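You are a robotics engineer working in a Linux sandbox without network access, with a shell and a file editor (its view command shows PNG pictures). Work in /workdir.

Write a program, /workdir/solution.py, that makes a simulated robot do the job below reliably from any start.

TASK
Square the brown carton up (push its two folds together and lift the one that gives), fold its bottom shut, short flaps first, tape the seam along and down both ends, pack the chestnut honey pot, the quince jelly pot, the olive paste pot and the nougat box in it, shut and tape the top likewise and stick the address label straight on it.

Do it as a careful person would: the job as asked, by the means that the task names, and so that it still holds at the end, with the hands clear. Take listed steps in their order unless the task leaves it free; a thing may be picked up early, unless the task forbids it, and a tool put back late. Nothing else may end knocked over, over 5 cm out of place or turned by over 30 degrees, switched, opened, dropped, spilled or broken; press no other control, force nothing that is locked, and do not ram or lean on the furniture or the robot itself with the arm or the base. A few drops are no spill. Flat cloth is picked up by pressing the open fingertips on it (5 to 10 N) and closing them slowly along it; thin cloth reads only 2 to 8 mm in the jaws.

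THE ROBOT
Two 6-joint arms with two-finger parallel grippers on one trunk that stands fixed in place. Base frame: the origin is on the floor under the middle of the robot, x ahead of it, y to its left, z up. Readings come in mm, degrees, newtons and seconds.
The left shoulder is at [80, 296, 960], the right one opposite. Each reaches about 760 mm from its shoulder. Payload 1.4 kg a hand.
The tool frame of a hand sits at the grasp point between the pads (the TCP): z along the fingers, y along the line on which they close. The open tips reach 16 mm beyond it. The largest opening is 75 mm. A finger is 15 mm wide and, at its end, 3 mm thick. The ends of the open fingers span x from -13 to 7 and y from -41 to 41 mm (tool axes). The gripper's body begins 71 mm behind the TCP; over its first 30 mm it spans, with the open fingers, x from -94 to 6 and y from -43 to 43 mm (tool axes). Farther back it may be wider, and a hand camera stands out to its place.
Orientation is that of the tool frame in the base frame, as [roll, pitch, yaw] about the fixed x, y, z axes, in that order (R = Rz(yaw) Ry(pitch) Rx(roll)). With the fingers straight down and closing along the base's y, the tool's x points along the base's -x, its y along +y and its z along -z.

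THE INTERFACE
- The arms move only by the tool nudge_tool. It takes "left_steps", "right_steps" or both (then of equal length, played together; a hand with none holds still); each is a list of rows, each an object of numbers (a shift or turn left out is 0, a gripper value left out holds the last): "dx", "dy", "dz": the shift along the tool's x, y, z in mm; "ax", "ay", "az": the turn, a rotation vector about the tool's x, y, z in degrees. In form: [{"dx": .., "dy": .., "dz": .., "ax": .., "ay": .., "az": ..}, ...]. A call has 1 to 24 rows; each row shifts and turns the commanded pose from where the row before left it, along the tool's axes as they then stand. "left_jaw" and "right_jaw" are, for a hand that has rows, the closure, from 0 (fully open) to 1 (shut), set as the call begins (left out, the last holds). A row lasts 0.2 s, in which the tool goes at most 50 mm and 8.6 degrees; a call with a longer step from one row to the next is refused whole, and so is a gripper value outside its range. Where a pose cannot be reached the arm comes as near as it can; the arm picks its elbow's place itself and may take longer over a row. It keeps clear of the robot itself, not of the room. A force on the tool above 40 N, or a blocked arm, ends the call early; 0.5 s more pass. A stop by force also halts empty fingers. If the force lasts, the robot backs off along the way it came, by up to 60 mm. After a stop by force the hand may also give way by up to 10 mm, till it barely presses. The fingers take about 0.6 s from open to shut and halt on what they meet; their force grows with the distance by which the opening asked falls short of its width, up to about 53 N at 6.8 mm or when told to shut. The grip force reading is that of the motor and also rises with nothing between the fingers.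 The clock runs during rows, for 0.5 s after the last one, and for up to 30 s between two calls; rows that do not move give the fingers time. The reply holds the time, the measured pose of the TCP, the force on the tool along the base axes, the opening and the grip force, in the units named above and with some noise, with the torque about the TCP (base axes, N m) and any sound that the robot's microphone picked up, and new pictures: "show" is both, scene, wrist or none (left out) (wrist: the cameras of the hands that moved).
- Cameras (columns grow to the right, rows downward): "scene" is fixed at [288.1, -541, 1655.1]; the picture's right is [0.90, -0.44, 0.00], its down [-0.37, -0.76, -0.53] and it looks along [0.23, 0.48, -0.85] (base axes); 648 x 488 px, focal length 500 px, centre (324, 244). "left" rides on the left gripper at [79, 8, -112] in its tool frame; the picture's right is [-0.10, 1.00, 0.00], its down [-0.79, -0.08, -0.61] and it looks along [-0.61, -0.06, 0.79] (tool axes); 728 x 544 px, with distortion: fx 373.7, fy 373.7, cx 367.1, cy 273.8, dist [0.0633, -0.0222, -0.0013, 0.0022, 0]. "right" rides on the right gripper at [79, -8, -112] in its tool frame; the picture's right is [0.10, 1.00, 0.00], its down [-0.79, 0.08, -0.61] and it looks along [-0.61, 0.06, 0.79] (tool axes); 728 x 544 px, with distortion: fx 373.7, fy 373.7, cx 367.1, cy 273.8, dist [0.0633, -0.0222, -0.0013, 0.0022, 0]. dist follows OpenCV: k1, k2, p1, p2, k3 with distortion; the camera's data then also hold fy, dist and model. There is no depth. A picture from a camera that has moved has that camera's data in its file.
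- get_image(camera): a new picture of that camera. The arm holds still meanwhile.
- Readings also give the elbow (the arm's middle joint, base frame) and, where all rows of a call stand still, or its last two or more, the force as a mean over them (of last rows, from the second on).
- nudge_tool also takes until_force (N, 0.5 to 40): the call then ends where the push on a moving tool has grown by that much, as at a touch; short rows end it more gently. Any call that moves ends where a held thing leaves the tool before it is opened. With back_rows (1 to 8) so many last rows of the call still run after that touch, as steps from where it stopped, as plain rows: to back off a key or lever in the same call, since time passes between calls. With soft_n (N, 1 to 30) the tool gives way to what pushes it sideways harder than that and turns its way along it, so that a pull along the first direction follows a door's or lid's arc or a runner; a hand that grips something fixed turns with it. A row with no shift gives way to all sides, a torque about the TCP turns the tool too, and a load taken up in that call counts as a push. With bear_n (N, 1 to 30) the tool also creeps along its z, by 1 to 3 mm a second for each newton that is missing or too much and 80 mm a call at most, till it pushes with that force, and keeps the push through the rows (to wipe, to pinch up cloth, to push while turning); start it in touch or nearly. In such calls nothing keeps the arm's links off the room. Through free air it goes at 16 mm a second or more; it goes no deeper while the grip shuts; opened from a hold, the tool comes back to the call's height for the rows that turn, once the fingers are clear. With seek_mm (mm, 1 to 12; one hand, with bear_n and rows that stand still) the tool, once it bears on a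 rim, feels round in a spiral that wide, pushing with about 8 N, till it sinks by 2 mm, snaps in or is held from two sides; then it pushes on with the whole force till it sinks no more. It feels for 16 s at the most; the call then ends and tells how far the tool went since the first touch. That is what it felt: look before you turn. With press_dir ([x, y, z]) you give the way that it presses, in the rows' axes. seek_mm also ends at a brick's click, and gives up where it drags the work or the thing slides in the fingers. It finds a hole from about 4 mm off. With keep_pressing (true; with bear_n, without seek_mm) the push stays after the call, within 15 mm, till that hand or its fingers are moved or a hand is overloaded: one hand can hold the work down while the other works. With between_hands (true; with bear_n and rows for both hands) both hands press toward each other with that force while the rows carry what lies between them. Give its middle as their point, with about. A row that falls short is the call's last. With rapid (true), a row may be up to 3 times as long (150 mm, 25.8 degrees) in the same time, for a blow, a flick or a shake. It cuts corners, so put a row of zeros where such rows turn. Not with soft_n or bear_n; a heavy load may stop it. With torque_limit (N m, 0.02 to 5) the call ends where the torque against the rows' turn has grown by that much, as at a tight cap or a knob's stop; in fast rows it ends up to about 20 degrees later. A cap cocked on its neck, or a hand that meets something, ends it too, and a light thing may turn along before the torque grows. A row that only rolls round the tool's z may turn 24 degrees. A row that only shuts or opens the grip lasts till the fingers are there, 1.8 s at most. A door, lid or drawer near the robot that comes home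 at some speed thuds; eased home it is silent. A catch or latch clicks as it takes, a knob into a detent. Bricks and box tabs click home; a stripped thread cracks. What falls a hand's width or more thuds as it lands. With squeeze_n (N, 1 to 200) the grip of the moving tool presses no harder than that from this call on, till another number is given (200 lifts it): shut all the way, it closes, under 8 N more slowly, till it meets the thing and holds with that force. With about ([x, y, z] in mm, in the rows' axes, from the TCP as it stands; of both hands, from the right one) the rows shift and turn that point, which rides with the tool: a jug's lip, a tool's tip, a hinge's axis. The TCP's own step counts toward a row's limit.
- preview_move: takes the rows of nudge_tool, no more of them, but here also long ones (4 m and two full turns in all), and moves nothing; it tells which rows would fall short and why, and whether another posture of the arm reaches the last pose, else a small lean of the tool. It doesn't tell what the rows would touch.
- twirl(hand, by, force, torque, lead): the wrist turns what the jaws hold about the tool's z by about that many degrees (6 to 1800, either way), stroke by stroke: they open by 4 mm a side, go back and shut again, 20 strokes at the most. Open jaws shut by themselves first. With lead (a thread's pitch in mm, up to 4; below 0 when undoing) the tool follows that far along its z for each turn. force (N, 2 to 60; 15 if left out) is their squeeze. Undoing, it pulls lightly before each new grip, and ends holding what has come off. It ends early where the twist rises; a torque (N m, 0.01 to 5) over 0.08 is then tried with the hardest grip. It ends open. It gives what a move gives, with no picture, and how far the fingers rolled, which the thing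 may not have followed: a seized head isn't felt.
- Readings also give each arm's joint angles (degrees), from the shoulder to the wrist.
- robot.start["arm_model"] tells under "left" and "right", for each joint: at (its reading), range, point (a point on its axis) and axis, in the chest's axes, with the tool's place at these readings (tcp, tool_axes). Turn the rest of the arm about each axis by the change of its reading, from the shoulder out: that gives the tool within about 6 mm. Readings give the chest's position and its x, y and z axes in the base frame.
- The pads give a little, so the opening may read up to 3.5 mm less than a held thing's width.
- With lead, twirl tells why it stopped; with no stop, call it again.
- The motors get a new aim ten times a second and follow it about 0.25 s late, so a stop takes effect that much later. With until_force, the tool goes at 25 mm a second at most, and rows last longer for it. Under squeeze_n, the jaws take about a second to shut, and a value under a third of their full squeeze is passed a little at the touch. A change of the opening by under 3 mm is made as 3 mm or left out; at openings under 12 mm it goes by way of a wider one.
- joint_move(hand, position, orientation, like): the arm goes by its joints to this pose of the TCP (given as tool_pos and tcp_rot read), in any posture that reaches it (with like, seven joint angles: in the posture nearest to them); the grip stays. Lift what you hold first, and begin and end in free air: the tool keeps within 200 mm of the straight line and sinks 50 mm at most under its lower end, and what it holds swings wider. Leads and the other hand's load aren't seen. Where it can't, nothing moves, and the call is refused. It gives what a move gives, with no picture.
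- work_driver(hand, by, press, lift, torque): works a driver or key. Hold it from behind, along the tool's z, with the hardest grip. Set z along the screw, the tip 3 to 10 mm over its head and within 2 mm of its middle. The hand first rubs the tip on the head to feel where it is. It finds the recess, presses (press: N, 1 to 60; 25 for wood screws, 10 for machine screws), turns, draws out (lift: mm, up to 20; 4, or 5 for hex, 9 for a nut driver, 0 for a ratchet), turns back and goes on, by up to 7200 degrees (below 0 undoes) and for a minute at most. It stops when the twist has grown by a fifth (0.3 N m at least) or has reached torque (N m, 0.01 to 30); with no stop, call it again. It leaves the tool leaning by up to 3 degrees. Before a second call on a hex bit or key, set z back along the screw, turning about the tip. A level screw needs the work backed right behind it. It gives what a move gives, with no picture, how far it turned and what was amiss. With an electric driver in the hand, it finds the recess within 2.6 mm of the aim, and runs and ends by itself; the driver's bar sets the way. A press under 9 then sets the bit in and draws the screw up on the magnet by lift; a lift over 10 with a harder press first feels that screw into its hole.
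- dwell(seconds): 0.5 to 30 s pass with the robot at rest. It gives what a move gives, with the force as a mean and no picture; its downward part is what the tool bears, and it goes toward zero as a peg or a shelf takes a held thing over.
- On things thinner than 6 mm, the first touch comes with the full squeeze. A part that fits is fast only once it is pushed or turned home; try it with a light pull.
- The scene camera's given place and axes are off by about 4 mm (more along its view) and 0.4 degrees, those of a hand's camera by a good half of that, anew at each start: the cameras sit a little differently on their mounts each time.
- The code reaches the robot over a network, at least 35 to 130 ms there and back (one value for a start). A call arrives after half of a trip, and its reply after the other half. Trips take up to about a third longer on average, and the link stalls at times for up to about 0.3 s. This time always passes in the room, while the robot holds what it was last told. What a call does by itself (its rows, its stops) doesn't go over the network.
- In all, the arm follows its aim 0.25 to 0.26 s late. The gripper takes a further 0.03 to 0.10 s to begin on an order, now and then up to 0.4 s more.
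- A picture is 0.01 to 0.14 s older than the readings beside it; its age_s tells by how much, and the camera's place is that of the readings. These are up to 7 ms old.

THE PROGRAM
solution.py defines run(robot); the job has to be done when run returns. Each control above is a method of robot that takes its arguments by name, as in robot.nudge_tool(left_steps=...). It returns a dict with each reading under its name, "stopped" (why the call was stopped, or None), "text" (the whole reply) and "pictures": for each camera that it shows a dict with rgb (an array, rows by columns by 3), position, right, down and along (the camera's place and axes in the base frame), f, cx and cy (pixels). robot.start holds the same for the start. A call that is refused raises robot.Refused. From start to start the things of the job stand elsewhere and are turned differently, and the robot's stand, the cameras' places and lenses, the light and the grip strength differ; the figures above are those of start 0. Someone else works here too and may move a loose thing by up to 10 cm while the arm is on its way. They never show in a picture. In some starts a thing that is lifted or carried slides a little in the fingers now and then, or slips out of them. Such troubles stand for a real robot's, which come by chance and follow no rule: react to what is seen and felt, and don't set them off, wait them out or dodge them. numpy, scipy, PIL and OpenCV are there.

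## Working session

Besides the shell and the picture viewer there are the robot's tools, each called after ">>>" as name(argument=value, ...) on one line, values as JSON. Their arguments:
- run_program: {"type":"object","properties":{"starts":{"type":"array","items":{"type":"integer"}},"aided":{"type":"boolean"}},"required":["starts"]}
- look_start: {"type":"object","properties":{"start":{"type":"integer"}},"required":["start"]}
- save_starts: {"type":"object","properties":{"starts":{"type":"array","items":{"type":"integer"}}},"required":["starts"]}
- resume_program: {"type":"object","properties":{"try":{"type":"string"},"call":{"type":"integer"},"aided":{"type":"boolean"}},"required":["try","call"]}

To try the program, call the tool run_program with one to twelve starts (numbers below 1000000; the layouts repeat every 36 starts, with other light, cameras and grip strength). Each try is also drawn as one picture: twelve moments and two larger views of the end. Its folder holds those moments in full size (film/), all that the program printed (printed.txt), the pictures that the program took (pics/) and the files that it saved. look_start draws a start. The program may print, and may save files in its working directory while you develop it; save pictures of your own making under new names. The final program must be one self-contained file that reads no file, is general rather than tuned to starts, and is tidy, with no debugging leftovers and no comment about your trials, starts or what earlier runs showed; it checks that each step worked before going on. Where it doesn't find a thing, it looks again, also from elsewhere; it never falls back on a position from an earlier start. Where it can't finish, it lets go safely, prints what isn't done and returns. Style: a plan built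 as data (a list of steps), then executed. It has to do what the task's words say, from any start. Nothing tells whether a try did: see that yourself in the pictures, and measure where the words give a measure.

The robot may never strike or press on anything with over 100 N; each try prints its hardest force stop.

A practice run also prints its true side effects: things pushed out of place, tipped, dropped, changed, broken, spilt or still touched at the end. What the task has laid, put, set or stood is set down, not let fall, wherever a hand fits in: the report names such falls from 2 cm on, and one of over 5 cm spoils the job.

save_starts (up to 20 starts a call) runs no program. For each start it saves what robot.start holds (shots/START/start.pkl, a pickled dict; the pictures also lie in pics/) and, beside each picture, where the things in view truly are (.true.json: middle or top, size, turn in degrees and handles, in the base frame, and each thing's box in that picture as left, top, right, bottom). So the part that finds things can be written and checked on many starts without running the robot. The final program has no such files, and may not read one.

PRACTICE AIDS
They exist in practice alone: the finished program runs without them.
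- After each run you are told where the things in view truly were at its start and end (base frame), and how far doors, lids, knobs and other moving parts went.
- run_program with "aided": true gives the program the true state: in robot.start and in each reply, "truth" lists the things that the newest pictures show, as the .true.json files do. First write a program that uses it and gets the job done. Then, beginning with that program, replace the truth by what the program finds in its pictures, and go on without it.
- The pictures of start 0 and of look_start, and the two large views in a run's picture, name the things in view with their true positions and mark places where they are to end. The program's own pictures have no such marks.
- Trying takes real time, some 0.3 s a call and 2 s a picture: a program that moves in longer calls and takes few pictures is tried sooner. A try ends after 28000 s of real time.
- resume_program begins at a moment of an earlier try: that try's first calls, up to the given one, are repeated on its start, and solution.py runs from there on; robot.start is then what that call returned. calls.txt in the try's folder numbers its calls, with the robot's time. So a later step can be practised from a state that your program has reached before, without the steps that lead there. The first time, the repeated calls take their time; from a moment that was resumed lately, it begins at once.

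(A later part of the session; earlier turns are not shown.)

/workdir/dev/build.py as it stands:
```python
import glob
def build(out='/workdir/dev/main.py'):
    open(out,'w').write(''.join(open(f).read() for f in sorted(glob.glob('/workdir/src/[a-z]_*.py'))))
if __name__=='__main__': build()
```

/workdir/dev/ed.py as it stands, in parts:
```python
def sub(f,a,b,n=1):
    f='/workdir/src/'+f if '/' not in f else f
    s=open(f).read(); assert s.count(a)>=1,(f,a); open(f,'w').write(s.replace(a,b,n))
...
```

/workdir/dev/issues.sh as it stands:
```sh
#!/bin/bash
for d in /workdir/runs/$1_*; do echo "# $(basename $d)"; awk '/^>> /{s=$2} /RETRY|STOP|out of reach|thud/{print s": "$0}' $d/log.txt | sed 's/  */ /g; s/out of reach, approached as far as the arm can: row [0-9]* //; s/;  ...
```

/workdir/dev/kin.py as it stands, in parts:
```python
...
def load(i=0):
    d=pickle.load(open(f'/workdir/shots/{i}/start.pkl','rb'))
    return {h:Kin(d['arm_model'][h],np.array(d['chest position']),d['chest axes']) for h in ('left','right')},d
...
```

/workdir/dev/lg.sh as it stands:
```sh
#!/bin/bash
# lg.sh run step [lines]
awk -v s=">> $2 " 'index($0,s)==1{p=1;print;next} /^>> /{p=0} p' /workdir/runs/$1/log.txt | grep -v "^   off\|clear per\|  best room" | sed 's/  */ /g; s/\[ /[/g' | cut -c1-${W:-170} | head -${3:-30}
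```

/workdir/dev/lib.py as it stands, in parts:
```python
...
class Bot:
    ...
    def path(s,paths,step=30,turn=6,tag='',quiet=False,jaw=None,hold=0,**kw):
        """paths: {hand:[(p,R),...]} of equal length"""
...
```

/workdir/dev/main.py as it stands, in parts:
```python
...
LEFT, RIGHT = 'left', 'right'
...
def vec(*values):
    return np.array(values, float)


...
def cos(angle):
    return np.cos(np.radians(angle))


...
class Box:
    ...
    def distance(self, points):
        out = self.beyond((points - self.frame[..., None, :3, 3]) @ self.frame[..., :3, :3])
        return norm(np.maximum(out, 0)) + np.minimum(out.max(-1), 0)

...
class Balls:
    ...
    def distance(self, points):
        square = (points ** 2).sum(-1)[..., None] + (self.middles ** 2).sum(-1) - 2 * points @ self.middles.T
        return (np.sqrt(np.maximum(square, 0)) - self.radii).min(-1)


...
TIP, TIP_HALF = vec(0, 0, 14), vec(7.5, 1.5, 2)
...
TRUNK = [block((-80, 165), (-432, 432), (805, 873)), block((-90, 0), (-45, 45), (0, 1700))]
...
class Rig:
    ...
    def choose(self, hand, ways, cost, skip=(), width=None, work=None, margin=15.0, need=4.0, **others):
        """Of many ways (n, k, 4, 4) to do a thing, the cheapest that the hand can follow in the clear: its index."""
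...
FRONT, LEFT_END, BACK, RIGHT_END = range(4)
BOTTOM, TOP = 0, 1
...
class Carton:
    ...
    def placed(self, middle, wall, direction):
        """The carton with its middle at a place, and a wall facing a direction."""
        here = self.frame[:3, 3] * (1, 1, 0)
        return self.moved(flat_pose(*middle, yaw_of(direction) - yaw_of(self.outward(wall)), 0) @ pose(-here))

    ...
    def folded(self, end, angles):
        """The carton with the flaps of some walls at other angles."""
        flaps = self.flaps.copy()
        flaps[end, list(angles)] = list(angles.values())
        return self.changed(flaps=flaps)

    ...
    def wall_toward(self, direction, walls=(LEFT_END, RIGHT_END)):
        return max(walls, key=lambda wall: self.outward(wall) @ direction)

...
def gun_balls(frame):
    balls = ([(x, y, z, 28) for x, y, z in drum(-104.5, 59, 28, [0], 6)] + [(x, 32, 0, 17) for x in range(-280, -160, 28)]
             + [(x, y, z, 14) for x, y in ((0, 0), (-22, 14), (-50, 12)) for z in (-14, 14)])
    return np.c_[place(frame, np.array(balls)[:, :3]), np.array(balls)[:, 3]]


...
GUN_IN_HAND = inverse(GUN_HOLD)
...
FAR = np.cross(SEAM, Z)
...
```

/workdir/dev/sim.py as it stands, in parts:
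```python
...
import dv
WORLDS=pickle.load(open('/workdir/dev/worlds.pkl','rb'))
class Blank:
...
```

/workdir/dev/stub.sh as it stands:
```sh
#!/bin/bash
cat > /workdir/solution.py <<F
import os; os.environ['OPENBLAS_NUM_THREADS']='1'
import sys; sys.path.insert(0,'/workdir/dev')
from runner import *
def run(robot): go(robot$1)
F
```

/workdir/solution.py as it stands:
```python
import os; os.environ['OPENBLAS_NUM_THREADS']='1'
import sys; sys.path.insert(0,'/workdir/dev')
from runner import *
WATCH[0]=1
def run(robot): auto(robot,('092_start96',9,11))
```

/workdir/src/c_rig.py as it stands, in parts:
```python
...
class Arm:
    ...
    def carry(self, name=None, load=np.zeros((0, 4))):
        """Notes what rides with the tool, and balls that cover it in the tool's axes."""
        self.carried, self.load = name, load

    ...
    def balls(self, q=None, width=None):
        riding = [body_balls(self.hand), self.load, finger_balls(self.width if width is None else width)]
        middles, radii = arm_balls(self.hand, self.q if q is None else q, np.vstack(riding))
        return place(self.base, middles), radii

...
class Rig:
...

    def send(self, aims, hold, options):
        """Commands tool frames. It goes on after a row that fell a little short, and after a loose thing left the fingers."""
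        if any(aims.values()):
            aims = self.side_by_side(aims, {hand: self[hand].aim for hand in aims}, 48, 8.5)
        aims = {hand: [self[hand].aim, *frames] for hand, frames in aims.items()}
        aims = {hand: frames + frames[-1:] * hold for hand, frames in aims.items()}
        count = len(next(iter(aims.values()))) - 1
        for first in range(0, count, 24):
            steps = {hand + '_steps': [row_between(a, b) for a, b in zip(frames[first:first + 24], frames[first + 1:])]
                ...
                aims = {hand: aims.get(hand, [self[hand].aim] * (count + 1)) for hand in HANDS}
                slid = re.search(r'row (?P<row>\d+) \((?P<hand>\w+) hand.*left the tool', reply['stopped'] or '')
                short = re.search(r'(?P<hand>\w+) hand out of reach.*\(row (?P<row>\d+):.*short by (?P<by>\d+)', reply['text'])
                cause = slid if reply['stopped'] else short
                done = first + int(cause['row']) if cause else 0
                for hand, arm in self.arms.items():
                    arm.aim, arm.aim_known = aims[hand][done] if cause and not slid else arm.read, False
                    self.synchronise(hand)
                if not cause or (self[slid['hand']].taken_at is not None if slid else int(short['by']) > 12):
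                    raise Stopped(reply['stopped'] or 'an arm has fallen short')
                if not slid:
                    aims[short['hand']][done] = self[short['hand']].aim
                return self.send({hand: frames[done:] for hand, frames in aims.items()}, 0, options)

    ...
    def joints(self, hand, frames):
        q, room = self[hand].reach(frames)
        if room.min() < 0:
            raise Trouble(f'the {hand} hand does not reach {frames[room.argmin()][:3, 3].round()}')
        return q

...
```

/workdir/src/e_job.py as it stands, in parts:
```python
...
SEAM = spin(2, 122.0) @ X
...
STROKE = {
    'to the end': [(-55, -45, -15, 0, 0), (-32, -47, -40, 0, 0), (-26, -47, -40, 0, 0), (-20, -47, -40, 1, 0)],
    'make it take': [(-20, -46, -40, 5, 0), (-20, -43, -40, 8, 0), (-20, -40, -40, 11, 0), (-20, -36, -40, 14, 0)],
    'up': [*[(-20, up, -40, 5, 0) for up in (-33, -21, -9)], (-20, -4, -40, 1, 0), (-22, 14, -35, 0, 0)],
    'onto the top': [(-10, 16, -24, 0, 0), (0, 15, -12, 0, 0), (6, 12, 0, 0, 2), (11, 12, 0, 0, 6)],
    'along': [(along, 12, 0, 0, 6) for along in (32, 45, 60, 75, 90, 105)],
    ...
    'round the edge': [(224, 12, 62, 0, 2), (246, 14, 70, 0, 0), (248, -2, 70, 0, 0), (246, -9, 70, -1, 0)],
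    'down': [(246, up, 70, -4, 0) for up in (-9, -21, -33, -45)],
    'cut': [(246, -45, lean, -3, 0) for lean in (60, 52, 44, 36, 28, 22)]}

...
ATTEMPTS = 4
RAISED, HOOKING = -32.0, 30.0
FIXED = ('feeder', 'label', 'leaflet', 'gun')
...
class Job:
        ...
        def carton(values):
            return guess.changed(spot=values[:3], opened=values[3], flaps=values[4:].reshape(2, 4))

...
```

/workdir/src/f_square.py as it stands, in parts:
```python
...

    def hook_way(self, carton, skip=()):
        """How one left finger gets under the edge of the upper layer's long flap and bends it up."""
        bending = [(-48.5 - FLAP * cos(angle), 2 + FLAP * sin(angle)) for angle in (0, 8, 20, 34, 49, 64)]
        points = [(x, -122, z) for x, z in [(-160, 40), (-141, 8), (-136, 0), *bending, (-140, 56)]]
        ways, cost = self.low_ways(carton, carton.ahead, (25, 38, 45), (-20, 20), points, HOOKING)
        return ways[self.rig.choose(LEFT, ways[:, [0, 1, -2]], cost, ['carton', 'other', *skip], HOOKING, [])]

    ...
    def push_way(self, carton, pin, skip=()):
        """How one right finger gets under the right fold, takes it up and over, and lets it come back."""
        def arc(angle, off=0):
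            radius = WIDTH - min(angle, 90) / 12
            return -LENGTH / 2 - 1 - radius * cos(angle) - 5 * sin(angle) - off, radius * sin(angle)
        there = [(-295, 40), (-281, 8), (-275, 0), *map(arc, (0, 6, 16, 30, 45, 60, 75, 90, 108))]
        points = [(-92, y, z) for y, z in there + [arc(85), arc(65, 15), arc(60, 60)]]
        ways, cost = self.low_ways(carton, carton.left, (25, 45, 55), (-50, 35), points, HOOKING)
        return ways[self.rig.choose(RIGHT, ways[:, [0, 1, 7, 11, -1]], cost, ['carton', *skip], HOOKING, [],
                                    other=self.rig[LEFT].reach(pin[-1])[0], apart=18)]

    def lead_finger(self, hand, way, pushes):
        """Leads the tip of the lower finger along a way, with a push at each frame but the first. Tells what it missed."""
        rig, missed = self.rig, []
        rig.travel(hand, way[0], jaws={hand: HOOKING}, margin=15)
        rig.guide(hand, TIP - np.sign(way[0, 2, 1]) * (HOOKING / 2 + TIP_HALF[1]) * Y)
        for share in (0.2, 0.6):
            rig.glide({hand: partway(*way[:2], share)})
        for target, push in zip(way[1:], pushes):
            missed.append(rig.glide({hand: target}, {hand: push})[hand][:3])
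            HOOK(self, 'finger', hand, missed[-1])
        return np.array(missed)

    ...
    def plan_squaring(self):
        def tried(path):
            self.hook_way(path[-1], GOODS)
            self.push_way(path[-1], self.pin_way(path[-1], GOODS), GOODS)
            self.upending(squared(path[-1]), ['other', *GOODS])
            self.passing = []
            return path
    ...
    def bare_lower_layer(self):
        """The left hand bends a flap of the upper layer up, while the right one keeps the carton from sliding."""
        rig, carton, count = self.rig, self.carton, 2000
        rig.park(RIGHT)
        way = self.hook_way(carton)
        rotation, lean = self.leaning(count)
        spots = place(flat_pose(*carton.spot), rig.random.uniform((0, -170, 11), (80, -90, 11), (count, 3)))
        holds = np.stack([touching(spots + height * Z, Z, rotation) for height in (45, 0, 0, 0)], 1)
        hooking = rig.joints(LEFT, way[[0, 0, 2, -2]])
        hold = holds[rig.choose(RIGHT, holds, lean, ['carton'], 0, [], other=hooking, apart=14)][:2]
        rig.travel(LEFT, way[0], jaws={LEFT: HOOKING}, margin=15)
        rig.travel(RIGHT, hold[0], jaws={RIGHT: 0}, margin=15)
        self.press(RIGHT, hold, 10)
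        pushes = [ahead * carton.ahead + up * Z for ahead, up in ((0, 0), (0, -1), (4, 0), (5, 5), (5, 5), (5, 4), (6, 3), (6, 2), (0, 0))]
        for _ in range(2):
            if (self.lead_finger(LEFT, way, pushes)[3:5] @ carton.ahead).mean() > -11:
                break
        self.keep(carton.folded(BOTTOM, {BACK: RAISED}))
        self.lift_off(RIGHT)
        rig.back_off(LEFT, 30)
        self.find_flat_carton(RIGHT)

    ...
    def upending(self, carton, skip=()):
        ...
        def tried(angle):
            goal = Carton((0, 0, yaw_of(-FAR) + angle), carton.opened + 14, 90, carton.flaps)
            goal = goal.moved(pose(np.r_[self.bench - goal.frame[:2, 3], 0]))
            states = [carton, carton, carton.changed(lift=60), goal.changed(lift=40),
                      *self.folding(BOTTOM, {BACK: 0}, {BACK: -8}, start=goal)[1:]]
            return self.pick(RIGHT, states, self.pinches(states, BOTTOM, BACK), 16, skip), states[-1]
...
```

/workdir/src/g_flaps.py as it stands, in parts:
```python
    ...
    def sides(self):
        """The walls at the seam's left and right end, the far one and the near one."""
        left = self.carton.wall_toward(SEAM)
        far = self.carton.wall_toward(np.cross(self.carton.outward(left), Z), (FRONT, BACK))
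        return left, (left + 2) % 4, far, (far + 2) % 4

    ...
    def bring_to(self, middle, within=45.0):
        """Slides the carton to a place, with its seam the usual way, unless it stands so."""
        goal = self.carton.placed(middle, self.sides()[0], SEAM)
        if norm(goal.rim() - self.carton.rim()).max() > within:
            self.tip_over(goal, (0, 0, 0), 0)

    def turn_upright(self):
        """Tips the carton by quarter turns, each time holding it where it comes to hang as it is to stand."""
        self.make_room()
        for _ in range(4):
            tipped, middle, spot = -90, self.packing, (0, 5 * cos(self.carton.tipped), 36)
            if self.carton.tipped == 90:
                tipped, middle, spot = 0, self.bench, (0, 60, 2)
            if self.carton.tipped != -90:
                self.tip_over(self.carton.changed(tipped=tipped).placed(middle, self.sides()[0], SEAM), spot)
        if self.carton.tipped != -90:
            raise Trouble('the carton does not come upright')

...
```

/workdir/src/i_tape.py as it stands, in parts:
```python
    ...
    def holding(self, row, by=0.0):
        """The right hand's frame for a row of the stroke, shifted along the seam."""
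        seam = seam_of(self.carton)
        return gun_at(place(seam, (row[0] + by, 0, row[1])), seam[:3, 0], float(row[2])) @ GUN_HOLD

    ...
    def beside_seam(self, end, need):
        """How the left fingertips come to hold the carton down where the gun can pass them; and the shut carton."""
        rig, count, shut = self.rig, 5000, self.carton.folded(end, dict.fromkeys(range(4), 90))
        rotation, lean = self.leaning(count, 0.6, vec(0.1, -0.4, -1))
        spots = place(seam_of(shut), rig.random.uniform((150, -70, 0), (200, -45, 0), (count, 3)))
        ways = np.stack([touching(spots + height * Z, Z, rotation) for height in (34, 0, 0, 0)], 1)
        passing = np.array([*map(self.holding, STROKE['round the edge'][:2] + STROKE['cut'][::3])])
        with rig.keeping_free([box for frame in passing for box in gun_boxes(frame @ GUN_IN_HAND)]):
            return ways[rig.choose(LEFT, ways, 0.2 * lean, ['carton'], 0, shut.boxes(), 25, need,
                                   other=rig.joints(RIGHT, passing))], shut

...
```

```bash
cd /workdir && for f in runs/088*/log.txt runs/09[0-2]*/log.txt; do echo -n "$(echo $f | cut -d/ -f2 | sed 's/_start/:/') "; awk '/^>>/{d=0} /^  row/{ if($NF ~ /s$/ && !d){printf "%s/%s(%s) ",$3,$4,$8; d=1} }' $f; done; echo; grep -B3 -A1 "robot's body" runs/088_start49/log.txt runs/090_start85/log.txt runs/090_start78/log.txt | cut -c1-230 | sed 's/out of reach, approached as far as the arm can//' | cut -d/ -f2- | head -20; sed -n 1,50p src/d_things.py
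```

```text
088:37 088:39 088:46 -45/36(-45) -45/52(-47) 088:49 -45/36(-45) 088:53 12/0(12) -45/36(-45) 088:56 -45/44(-43) -45/60(-49) 088:60 -45/36(-45) 088:66 090:102 -45/36(-46) -45/36(-45) 090:107 -45/36(-45) -45/36(-44) 090:73 -45/36(-44) -45/60(-51) 090:75 -45/36(-45) -45/60(-50) 090:78 -45/36(-45) -45/60(-52) 090:85 -45/36(-45) -45/36(-41) 090:91 090:96 12/0(12) 091:91 092:107 -45/36(-45) -45/60(-47) 092:118 092:138 -45/36(-46) -45/36(-45) 092:78 -45/36(-45) -45/60(-51) 092:91 092:96 -45/36(-45) 
088_start49/log.txt-  row 246 -9 70 | 231 3 -10 | F 3 1 -2 | L 3 0 24 | 15
088_start49/log.txt-  row 246 -21 70 | 230 2 -18 | F 2 2 -1 | L 4 0 24 | 15
088_start49/log.txt-  row 246 -33 70 | 231 1 -35 | F 3 2 -1 | L 4 -1 24 | 16
088_start49/log.txt:  #837 right hand : row 2 (row 2: the arm would meet the robot's body; short by 4.0 mm and 0.0 degrees)
088_start49/log.txt-RETRY an arm has fallen short
--
090_start85/log.txt-  row 246 -9 70 | 237 4 -11 | F 1 1 -2 | L 3 -1 23 | 14
090_start85/log.txt-  row 246 -21 70 | 237 4 -19 | F 2 3 -1 | L 3 -1 23 | 14
090_start85/log.txt-  row 246 -33 70 | 236 3 -30 | F 5 1 -1 | L 3 0 22 | 15
090_start85/log.txt:  #852 right hand : row 3 (row 3: the arm would meet the robot's body; short by 4.0 mm and 0.0 degrees)
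090_start85/log.txt-  row 246 -45 70 | 236 1 -37 | F 4 0 -1 | L 2 -2 22 | 15
--
090_start78/log.txt-  row 246 -21 70 | 238 1 -21 | F 3 0 -2 | L 1 -1 24 | 15
090_start78/log.txt-  row 246 -33 70 | 238 1 -33 | F 2 3 -2 | L 1 -2 24 | 15
090_start78/log.txt-  row 246 -45 70 | 237 1 -38 | F 1 3 4 | L 1 -2 23 | 16
090_start78/log.txt:  #891 right hand : row 1 (row 1: the arm would meet the robot's body; short by 4.0 mm and 1.0 degrees)
090_start78/log.txt-  #894 heard: snap, rip


# ---------------------------------------------------------------- the tape gun

# Own axes: from the roller's middle, x from the handle to the roller, z up as it lies on the table.
ROLLER, GUN_HEIGHT = 12.0, 29.0
GUN_MIDDLE = pose((-141, 50, 0))
GUN_OUTLINE = np.vstack([drum(-104.5, 59, 54, [0], 12), drum(0, 0, ROLLER, [0], 6), [(-294, 32, 0)]])
HANDLE = block((-294, -166), (22, 42), (-16, 16))


def gun_shape(frame):
    return {'tape': [place(frame, drum(-104.5, 59, 54, (-24, 24)))],
            'red': [place(frame, drum(-104.5, 59, 37, (24, 25))), HANDLE.moved(frame).corners()]}


def gun_boxes(frame):
    roll = [Box(frame @ flat_pose(-104.5, 59, yaw, 0), (104, 60, 58)) for yaw in (0, 60, 120)]
    return roll + [HANDLE.moved(frame), block((-100, 12), (-12, 28), (-29, 25), frame),
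                   block((-177, -100), (5, 45), (-29, -25), frame)]


def gun_balls(frame):
    balls = ([(x, y, z, 28) for x, y, z in drum(-104.5, 59, 28, [0], 6)] + [(x, 32, 0, 17) for x in range(-280, -160, 28)]
             + [(x, y, z, 14) for x, y in ((0, 0), (-22, 14), (-50, 12)) for z in (-14, 14)])
    return np.c_[place(frame, np.array(balls)[:, :3]), np.array(balls)[:, 3]]


def gun_grasp(lean, roll=180.0, along=-190.0):
    """The tool frame on the handle, in the gun's axes."""
    return pose(np.multiply.outer(along, X) + 32 * Y, spin(1, -lean) @ DOWN @ spin(2, roll))


GUN_HOLD = gun_grasp(15)
GUN_IN_HAND = inverse(GUN_HOLD)


def gun_at(point, way, lean):
    """The gun with its roller at a point, set to roll along a level way, its handle leaning ahead from upright."""
    return pose(point, axes(np.cross(Z, way), -Z) @ spin(2, lean))


def spot_gun(views):
    """The frame of the gun that lies on the table; None if it does not show."""
    hub = pose((-104.5, 59, 0))
    frames = table_moves(vec(450, -300, TABLE), 450, 8)[0] @ flat_pose(450, -300, 0, TABLE + GUN_HEIGHT)
    score = match(views, [('red', drum(0, 0, 25, [25], 8), 0.5), ('tape', drum(0, 0, 46, [24], 12), 0.5)], frames)
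    frames = frames[score.argmax()] @ pose(rotation=spin(2, np.arange(0.0, 360, 3))) @ inverse(hub)
    turned_score = match(views, [('red', [(x, 32, 16) for x in range(-285, -170, 12)], 1)], frames)
    if min(score.max(), turned_score.max()) < 0.55:
```

```bash
cd /workdir && for r in 088_start56 090_start73 090_start75 092_start107 092_start138 088_start53; do echo $r; W=200 dev/lg.sh $r 21 2000 | grep "row 246 -[234]" | head -5 | cut -c7-60; done; echo bottom;  W=200 dev/lg.sh 090_start73 9 2000 | grep "row 246 -[234]" | head -7 | cut -c7-70
```

```text
088_start56
46 -21 70 | 236 2 -17 | F 2 1 -1 | L 2 -1 20 | 16
46 -33 70 | 236 2 -33 | F 1 2 -2 | L 3 0 21 | 17
46 -45 70 | 235 1 -43 | F 7 2 3 | L 2 0 21 | 18
46 -45 60 | 235 -1 -49 | F 6 -2 -6 | L 1 0 22 | 19s
090_start73
46 -21 70 | 234 2 -19 | F 3 2 -1 | L 4 1 23 | 17
46 -33 70 | 234 1 -32 | F 5 2 -1 | L 4 1 24 | 17
46 -45 70 | 233 2 -41 | F 5 4 4 | L 3 0 24 | 18
46 -45 60 | 233 1 -51 | F 6 -3 -6 | L 4 -1 24 | 19s
090_start75
46 -21 70 | 233 4 -16 | F 3 2 -1 | L 4 -1 22 | 15
46 -33 70 | 233 2 -33 | F 4 1 -1 | L 3 -1 22 | 16
46 -45 70 | 232 0 -42 | F 5 3 4 | L 3 -1 22 | 17
46 -45 60 | 233 -1 -50 | F 7 -3 -6 | L 3 -1 23 | 19ss
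092_start107
46 -21 70 | 242 2 -18 | F 3 0 -1 | L 3 0 23 | 17
46 -33 70 | 242 2 -32 | F 3 1 -1 | L 4 0 23 | 17
46 -45 70 | 242 2 -45 | F 3 2 -1 | L 5 0 23 | 18
46 -45 60 | 241 0 -47 | F 7 -2 -6 | L 4 -1 24 | 19s
092_start138
46 -21 70 | 233 4 -19 | F 1 3 -2 | L 4 0 23 | 16
46 -33 70 | 233 2 -32 | F 3 2 -1 | L 4 -1 23 | 16
46 -45 70 | 233 2 -43 | F 3 3 0 | L 4 -1 23 | 17
46 -45 60 | 233 -1 -48 | F 7 -2 -6 | L 4 -2 23 | 17
46 -45 52 | 232 0 -46 | F 7 -2 -6 | L 5 -1 22 | 17
088_start53
46 -21 70 | 236 2 -20 | F 2 1 -2 | L 3 -1 24 | 17
46 -33 70 | 236 2 -31 | F 4 1 -1 | L 3 -1 24 | 17
46 -45 70 | 235 1 -44 | F 4 3 -1 | L 1 -2 24 | 18
46 -45 60 | 235 -1 -50 | F 7 -2 -7 | L 4 -2 24 | 18
46 -45 52 | 234 1 -46 | F 6 -3 -7 | L 3 -2 23 | 18
bottom
46 -21 70 | 237 2 -23 | F 3 0 -1 | L 5 0 23 | 15
46 -33 70 | 236 2 -32 | F 5 1 -2 | L 6 1 22 | 15
46 -45 70 | 236 2 -45 | F 4 1 -1 | L 5 0 22 | 16
46 -45 60 | 234 0 -44 | F 7 -2 -5 | L 5 0 23 | 16
46 -45 52 | 233 1 -45 | F 6 -3 -5 | L 3 0 20 | 16
46 -45 44 | 232 2 -45 | F 6 -2 -4 | L 4 1 22 | 16
46 -45 36 | 233 2 -44 | F 7 -1 -4 | L 5 1 22 | 16s
```

```bash
cd /workdir && cp -r src dev/src_ctx15 && cat > /tmp/e1.py <<'E'
import sys; sys.path.insert(0,'/workdir/dev')
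from ed import *
sub('e_job.py',"""    'down': [(246, up, 70, -4, 0) for up in (-9, -21, -33, -45)],
    'cut': [(246, -45, lean, -3, 0) for lean in (60, 52, 44, 36, 28, 22)]}""",
"""    'down': [(246, up, lean, -4, 0) for up, lean in ((-9, 70), (-21, 67), (-33, 63), (-44, 58))],
    'cut': [(246, -44, lean, -3, 0) for lean in (51, 44, 36, 28, 22)]}""")
sub('i_tape.py',"STROKE['round the edge'][:2] + STROKE['cut'][::3])","STROKE['round the edge'][:2] + STROKE['down'][-1:] + STROKE['cut'][2:3])")
sub('e_job.py',"RAISED, HOOKING = -32.0, 30.0","RAISED = -28.0\nHOOKING = {LEFT: 30.0, RIGHT: 70.0}")
sub('f_square.py',"(0, 8, 20, 34, 49, 64)]","(0, 8, 20, 33, 45, 57)]")
sub('f_square.py',"(-140, 56)]]","(-142, 52)]]")
sub('f_square.py',"(-20, 20), points, HOOKING)","(-20, 20), points, HOOKING[LEFT])")
sub('f_square.py',"['carton', 'other', *skip], HOOKING, [])]","['carton', 'other', *skip], HOOKING[LEFT], [])]")
sub('f_square.py',"(-50, 35), points, HOOKING)","(-50, 35), points, HOOKING[RIGHT])")
sub('f_square.py',"['carton', *skip], HOOKING, [],","['carton', *skip], HOOKING[RIGHT], [],")
sub('f_square.py',"jaws={hand: HOOKING}","jaws={hand: HOOKING[hand]}")
sub('f_square.py',"(HOOKING / 2 + TIP_HALF[1])","(HOOKING[hand] / 2 + TIP_HALF[1])")
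sub('f_square.py',"jaws={LEFT: HOOKING}","jaws={LEFT: HOOKING[LEFT]}")
sub('f_square.py',"other=hooking, apart=14)","other=hooking, apart=24)")
sub('f_square.py',"{BACK: 0}, {BACK: -8}","{BACK: 12}, {BACK: -8}")
sub('g_flaps.py',"5 * cos(self.carton.tipped), 36)","5 * cos(self.carton.tipped), 28)")
sub('c_rig.py',"def send(self, aims, hold, options):","def send(self, aims, hold, options, patience=8):")
sub('c_rig.py',"if not cause or (self","if not (cause and patience) or (self")
sub('c_rig.py',"for hand, frames in aims.items()}, 0, options)","for hand, frames in aims.items()}, 0, options, patience - 1)")
E
python /tmp/e1.py && python dev/build.py && cat > /tmp/t8.py <<'E'
import sys; sys.path.insert(0,'/workdir/dev')
from dv import *
job,n,_=pickle.load(open('/workdir/runs/092_start78/ck_20.pkl','rb')); rig=job.rig; c0=job.carton.folded(TOP,dict.fromkeys(range(4),90))
rig[RIGHT].carry('gun',gun_balls(GUN_IN_HAND))
for b in ((390,-135),(395,-160),(400,-115),(420,-120),(460,-110)):
  job.carton=c0.placed(vec(*b),c0.wall_toward(SEAM),SEAM); o=[]
  for row in STROKE['round the edge']+STROKE['down']+STROKE['cut'][:1]:
    q=rig.joints(RIGHT,job.holding(row,-6)[None])[0]; m,r=rig[RIGHT].balls(q,22); d=(TRUNK[0].distance(m)-r)[4:]; o.append(int(d.min()))
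  print(b,o)
E
python /tmp/t8.py; cd dev; OMP_NUM_THREADS=1 OPENBLAS_NUM_THREADS=1 UNTIL=6 timeout 570 python sim.py $(seq 0 35) | cut -c1-200
```

```text
(390, -135) [45, 26, 10, 3, 3, 2, 0, -3, 7]
(395, -160) [45, 26, 10, 3, 3, 2, 0, -3, 7]
(400, -115) [46, 26, 10, 3, 3, 2, 0, -3, 8]
(420, -120) [51, 28, 13, 8, 8, 6, 4, 6, 19]
(460, -110) [75, 52, 41, 34, 34, 34, 39, 44, 54]
0 ok [125c 919r 23p 8s aside1 b[ 420 -120] p[405 -30]]
1 ok |3:right [ 472. -184. 792.] [132c 974r 27p 16s aside1 b[ 420 -120] p[380 -55]]
2 ok [155c 1092r 27p 10s aside3 b[ 420 -120] p[375 -55]]
3 ok [110c 819r 21p 6s aside0 b[ 420 -120] p[380 -55]]
4 push it on till it stays square: the left hand has no room at [ 264. -177.  839.] @ |3:right [ 494. -264. 786.] |5:left [ 251. -174. 833.] |5:left [ 246. -172. 820.] |5:left [ 255. -173. 815.] |5:le
5 ok [124c 922r 23p 8s aside1 b[ 420 -120] p[380 -55]]
6 ok [139c 1025r 25p 6s aside2 b[ 400 -115] p[380 -55]]
7 ok [154c 1054r 27p 6s aside3 b[ 420 -120] p[405 -30]]
8 ok [122c 895r 23p 6s aside1 b[ 420 -120] p[380 -55]]
9 ok |3:right [ 447. -173. 793.] |3:right [ 511. -173. 793.] [170c 1236r 35p 14s aside3 b[ 420 -120] p[380 -55]]
10 ok [140c 1026r 25p 6s aside2 b[ 400 -120] p[370 -50]]
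11 ok [123c 935r 23p 6s aside1 b[ 420 -120] p[380 -55]]
12 ok [157c 1106r 27p 11s aside3 b[ 420 -120] p[380 -55]]
13 ok [140c 997r 25p 6s aside2 b[ 420 -120] p[380 -55]]
14 ok [138c 1002r 25p 7s aside2 b[ 420 -120] p[380 -55]]
15 ok [141c 1088r 25p 5s aside2 b[ 420 -120] p[380 -55]]
16 ok [139c 998r 25p 6s aside2 b[ 420 -120] p[380 -55]]
17 ok [155c 1115r 27p 7s aside3 b[ 420 -120] p[380 -55]]
18 ok [141c 1012r 25p 7s aside2 b[ 420 -120] p[380 -55]]
19 ok [139c 1006r 25p 13s aside2 b[ 400 -145] p[360 -80]]
20 ok [154c 1074r 27p 5s aside3 b[ 420 -120] p[405 -30]]
21 ok [141c 1050r 25p 4s aside2 b[ 420 -120] p[405 -30]]
22 ok [143c 1065r 25p 10s aside2 b[ 420 -120] p[405 -30]]
23 push it on till it stays square: the left hand has no room at [ 275. -190.  817.] @ |3:right [ 469. -197. 793.] |5:left [ 255. -188. 820.] |5:left [ 283. -195. 820.] |5:left [ 264. -191. 823.] |5:l
24 ok [127c 942r 23p 14s aside1 b[ 395 -150] p[360 -90]]
25 ok [138c 978r 25p 5s aside2 b[ 420 -120] p[380 -55]]
26 ok [124c 941r 23p 6s aside1 b[ 420 -120] p[405 -30]]
27 ok [152c 1014r 27p 5s aside3 b[ 420 -120] p[380 -55]]
28 ok [121c 884r 23p 6s aside1 b[ 420 -120] p[380 -55]]
29 push it on till it stays square: the left hand has no room at [ 255. -179.  820.] @ |5:left [ 243. -171. 821.] |5:left [ 254. -175. 831.] |5:left [ 267. -184. 830.] |5:left [ 255. -179. 820.] [167c
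30 ok [125c 936r 23p 5s aside1 b[ 455 -110] p[455   0]]
31 push it on till it stays square: no clear way for the left hand @ |4:right [ 299. -274. 881.] |5:left [ 258. -171. 834.] |5:left [ 257. -167. 834.] |5:left [ 238. -173. 815.] |5:no clear way for le
32 push it on till it stays square: the left hand has no room at [ 267. -173.  827.] @ |5:left [ 236. -183. 819.] |5:left [ 264. -172. 815.] |5:left [ 247. -162. 822.] |5:left [ 267. -173. 827.] [180c
33 push it on till it stays square: the left hand has no room at [ 268. -194.  825.] @ |5:left [ 278. -182. 820.] |5:left [ 276. -187. 838.] |5:left [ 280. -177. 832.] |5:left [ 268. -194. 825.] [180c
34 ok [142c 1014r 25p 5s aside2 b[ 420 -120] p[380 -55]]
35 ok [141c 1025r 25p 15s aside2 b[ 455 -110] p[455   0]]
```

```bash
cd /workdir && cat dev/simx.py 2>/dev/null | head -20; grep -A12 "push it on" /tmp/sim_29.txt | cut -c1-260 | head -14; grep -h -B3 "RETRY" /tmp/sim_1.txt /tmp/sim_9.txt /tmp/sim_4.txt| grep -A1 "WHY right" | cut -c1-260 | head -12
```

```text
>> push it on till it stays square 126 8.7
right [35.3 20.6  7.2] [ 471.4 -206.2  860.8] [ 61.8  42.3 -66.3] [ 15.2  73.3 -66.3]
left [23.6 18.6  2. ] [385.   20.6 860.3] [-35.5 -69.  -63.1] [ 22.3 -74.3 -63.1]
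right [15.9  9.2 19.1] [ 474.4 -181.2  959.5] [ 26.6  17.8 -94.7] [ 27.4  16.6 -94.7]
 WHY left reach 8 of 3000 per pt [ 23  37 334 430 470 500 563 425]
  clear per pt [0 0 0 1 6 6 6 1]
  gaps [-35.1 -35.1 -30.6  -7.1   7.2   7.2   5.9 -15.9] z [ 95.4   6.6 -29.2] [ 76.7 -57.1 -29.2] [(-35, 'trunk', 0, 'pt', 0, 'ball', 30), (6, 'work', 7, 'pt', 6, 'ball', 52), (7, 'work', 2, 'pt', 1, 'ball', 40)]
right [15.9  9.2 19.1] [ 475.4 -180.5  959.5] [ 26.7  17.9 -94.7] [ 27.6  16.5 -94.7]
 WHY left reach 8 of 3000 per pt [ 17  35 398 448 474 493 518 433]
  clear per pt [0 0 0 1 2 2 4 0]
  gaps [-17.  -17.  -17.  -17.  -14.3 -14.3 -14.4 -17. ] z [ 60.8  21.5 -76.4] [ 60.  -23.7 -76.4] [(-17, 'trunk', 0, 'pt', 0, 'ball', 27), (-14, 'work', 6, 'pt', 3, 'ball', 12), (-14, 'work', 7, 'pt', 6, 'ball', 16)]
right [14.8  9.2 19.1] [ 474.6 -181.   959.5] [ 25.8  17.3 -95.1] [ 26.4  16.3 -95.1]
 WHY left reach 7 of 3000 per pt [ 27  49 267 436 498 567 659 431]
 WHY right reach 1026 of 2000 per pt [1026 1050 1050 1050]
  clear per pt [543 373 870 417]
--
 WHY right reach 1008 of 2000 per pt [1010 1035 1035 1035]
  clear per pt [380 224 858 431]
--
 WHY right reach 1040 of 2000 per pt [1040 1063 1063 1063]
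  clear per pt [288 143 844 389]
--
 WHY right reach 1049 of 2000 per pt [1050 1088 1088 1088]
  clear per pt [573 390 957 530]
```

```bash
cd /workdir && cat > /tmp/e1.py <<'E'
import sys; sys.path.insert(0,'/workdir/dev')
from ed import *
sub('f_square.py',"def hook_way(self, carton, skip=()):","def hook_way(self, carton, skip, other=None):")
sub('f_square.py',"return ways[self.rig.choose(LEFT, ways[:, [0, 1, -2]], cost, ['carton', 'other', *skip], HOOKING[LEFT], [])]",
"return ways[self.rig.choose(LEFT, ways[:, [0, 1, -2]], cost, ['carton', *skip], HOOKING[LEFT], [], other=other, apart=14)]")
sub('f_square.py',"self.hook_way(path[-1], GOODS)","self.hook_way(path[-1], ['other', *GOODS])")
sub('f_square.py',"""        way = self.hook_way(carton)
""","")
sub('f_square.py',"rig.joints(LEFT, way[[0, 0, 2, -2]])","rig.joints(LEFT, self.hook_way(carton, ['other'])[[0, 0, 2, -2]])")
sub('f_square.py',"""other=hooking, apart=24)][:2]
""","""30, other=hooking, apart=0)][:2]
        print('hold', rig.chosen)
        way = self.hook_way(carton, [], rig.joints(RIGHT, hold[[0, 1, 1]]))
        print('hook', rig.chosen, way[1, :3, 2] * 100)
""")
sub('g_flaps.py',"goal = self.carton.placed(middle, self.sides()[0], SEAM)\n        if norm","goal = self.carton.placed(middle, self.sides()[2], FAR)\n        if norm")
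E
python /tmp/e1.py && python dev/build.py; grep -n "hooking" src/f_square.py; for f in runs/088*/log.txt runs/09[0-2]*/log.txt; do awk '/^>>/{s=$2} s==4 && / fit /{for(i=1;i<=NF;i++) if($i~/^o[0-9]/) printf "%s ",$i}' $f; done; echo;  cd dev; OMP_NUM_THREADS=1 OPENBLAS_NUM_THREADS=1 UNTIL=6 timeout 570 python sim.py $(seq 0 35) | cut -c1-200 | grep -v "^[0-9]* ok \["; grep -h "^hold\|^hook" /tmp/sim_{1,4,9,19,23,24}.txt
```

```text
146:        hooking = rig.joints(LEFT, self.hook_way(carton, ['other'])[[0, 0, 2, -2]])
147:        hold = holds[rig.choose(RIGHT, holds, lean, ['carton'], 0, [], 30, other=hooking, apart=0)][:2]
o56 o43 o44 o55 o57 o59 o55 o55 o64 o59 o64 o62 o55 o58 o58 o62 o58 o63 o58 o32 o55 o73 o60 
hold [20.2 26.2 23.3]
hook [15.2 16.6 16.4] [ 56.7 -10.6 -81.7]
hold [48.6 25.1 29.8]
hook [16.9  5.6 46.3] [ 58.2 -26.3 -76.9]
hold [30.4 23.6 36.8]
hook [19.1 15.4 13.6] [ 59.8  -7.9 -79.7]
hold [22.2 31.   6.5]
hook [18.  14.6 23.6] [ 50.  -30.3 -81.1]
hold [28.3 21.  28.9]
hook [25.2 14.7 21. ] [ 59.5 -11.2 -79.6]
hold [37.6 30.4 18.3]
hook [15.3  5.1 45.6] [ 55.  -31.4 -77.4]
```

```bash
cd /workdir && dev/stub.sh && cat solution.py && df -h /workdir | tail -1
```

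```text
import os; os.environ['OPENBLAS_NUM_THREADS']='1'
import sys; sys.path.insert(0,'/workdir/dev')
from runner import *
def run(robot): go(robot)
/dev/vda        252G  2.6G   79G   4% /
```

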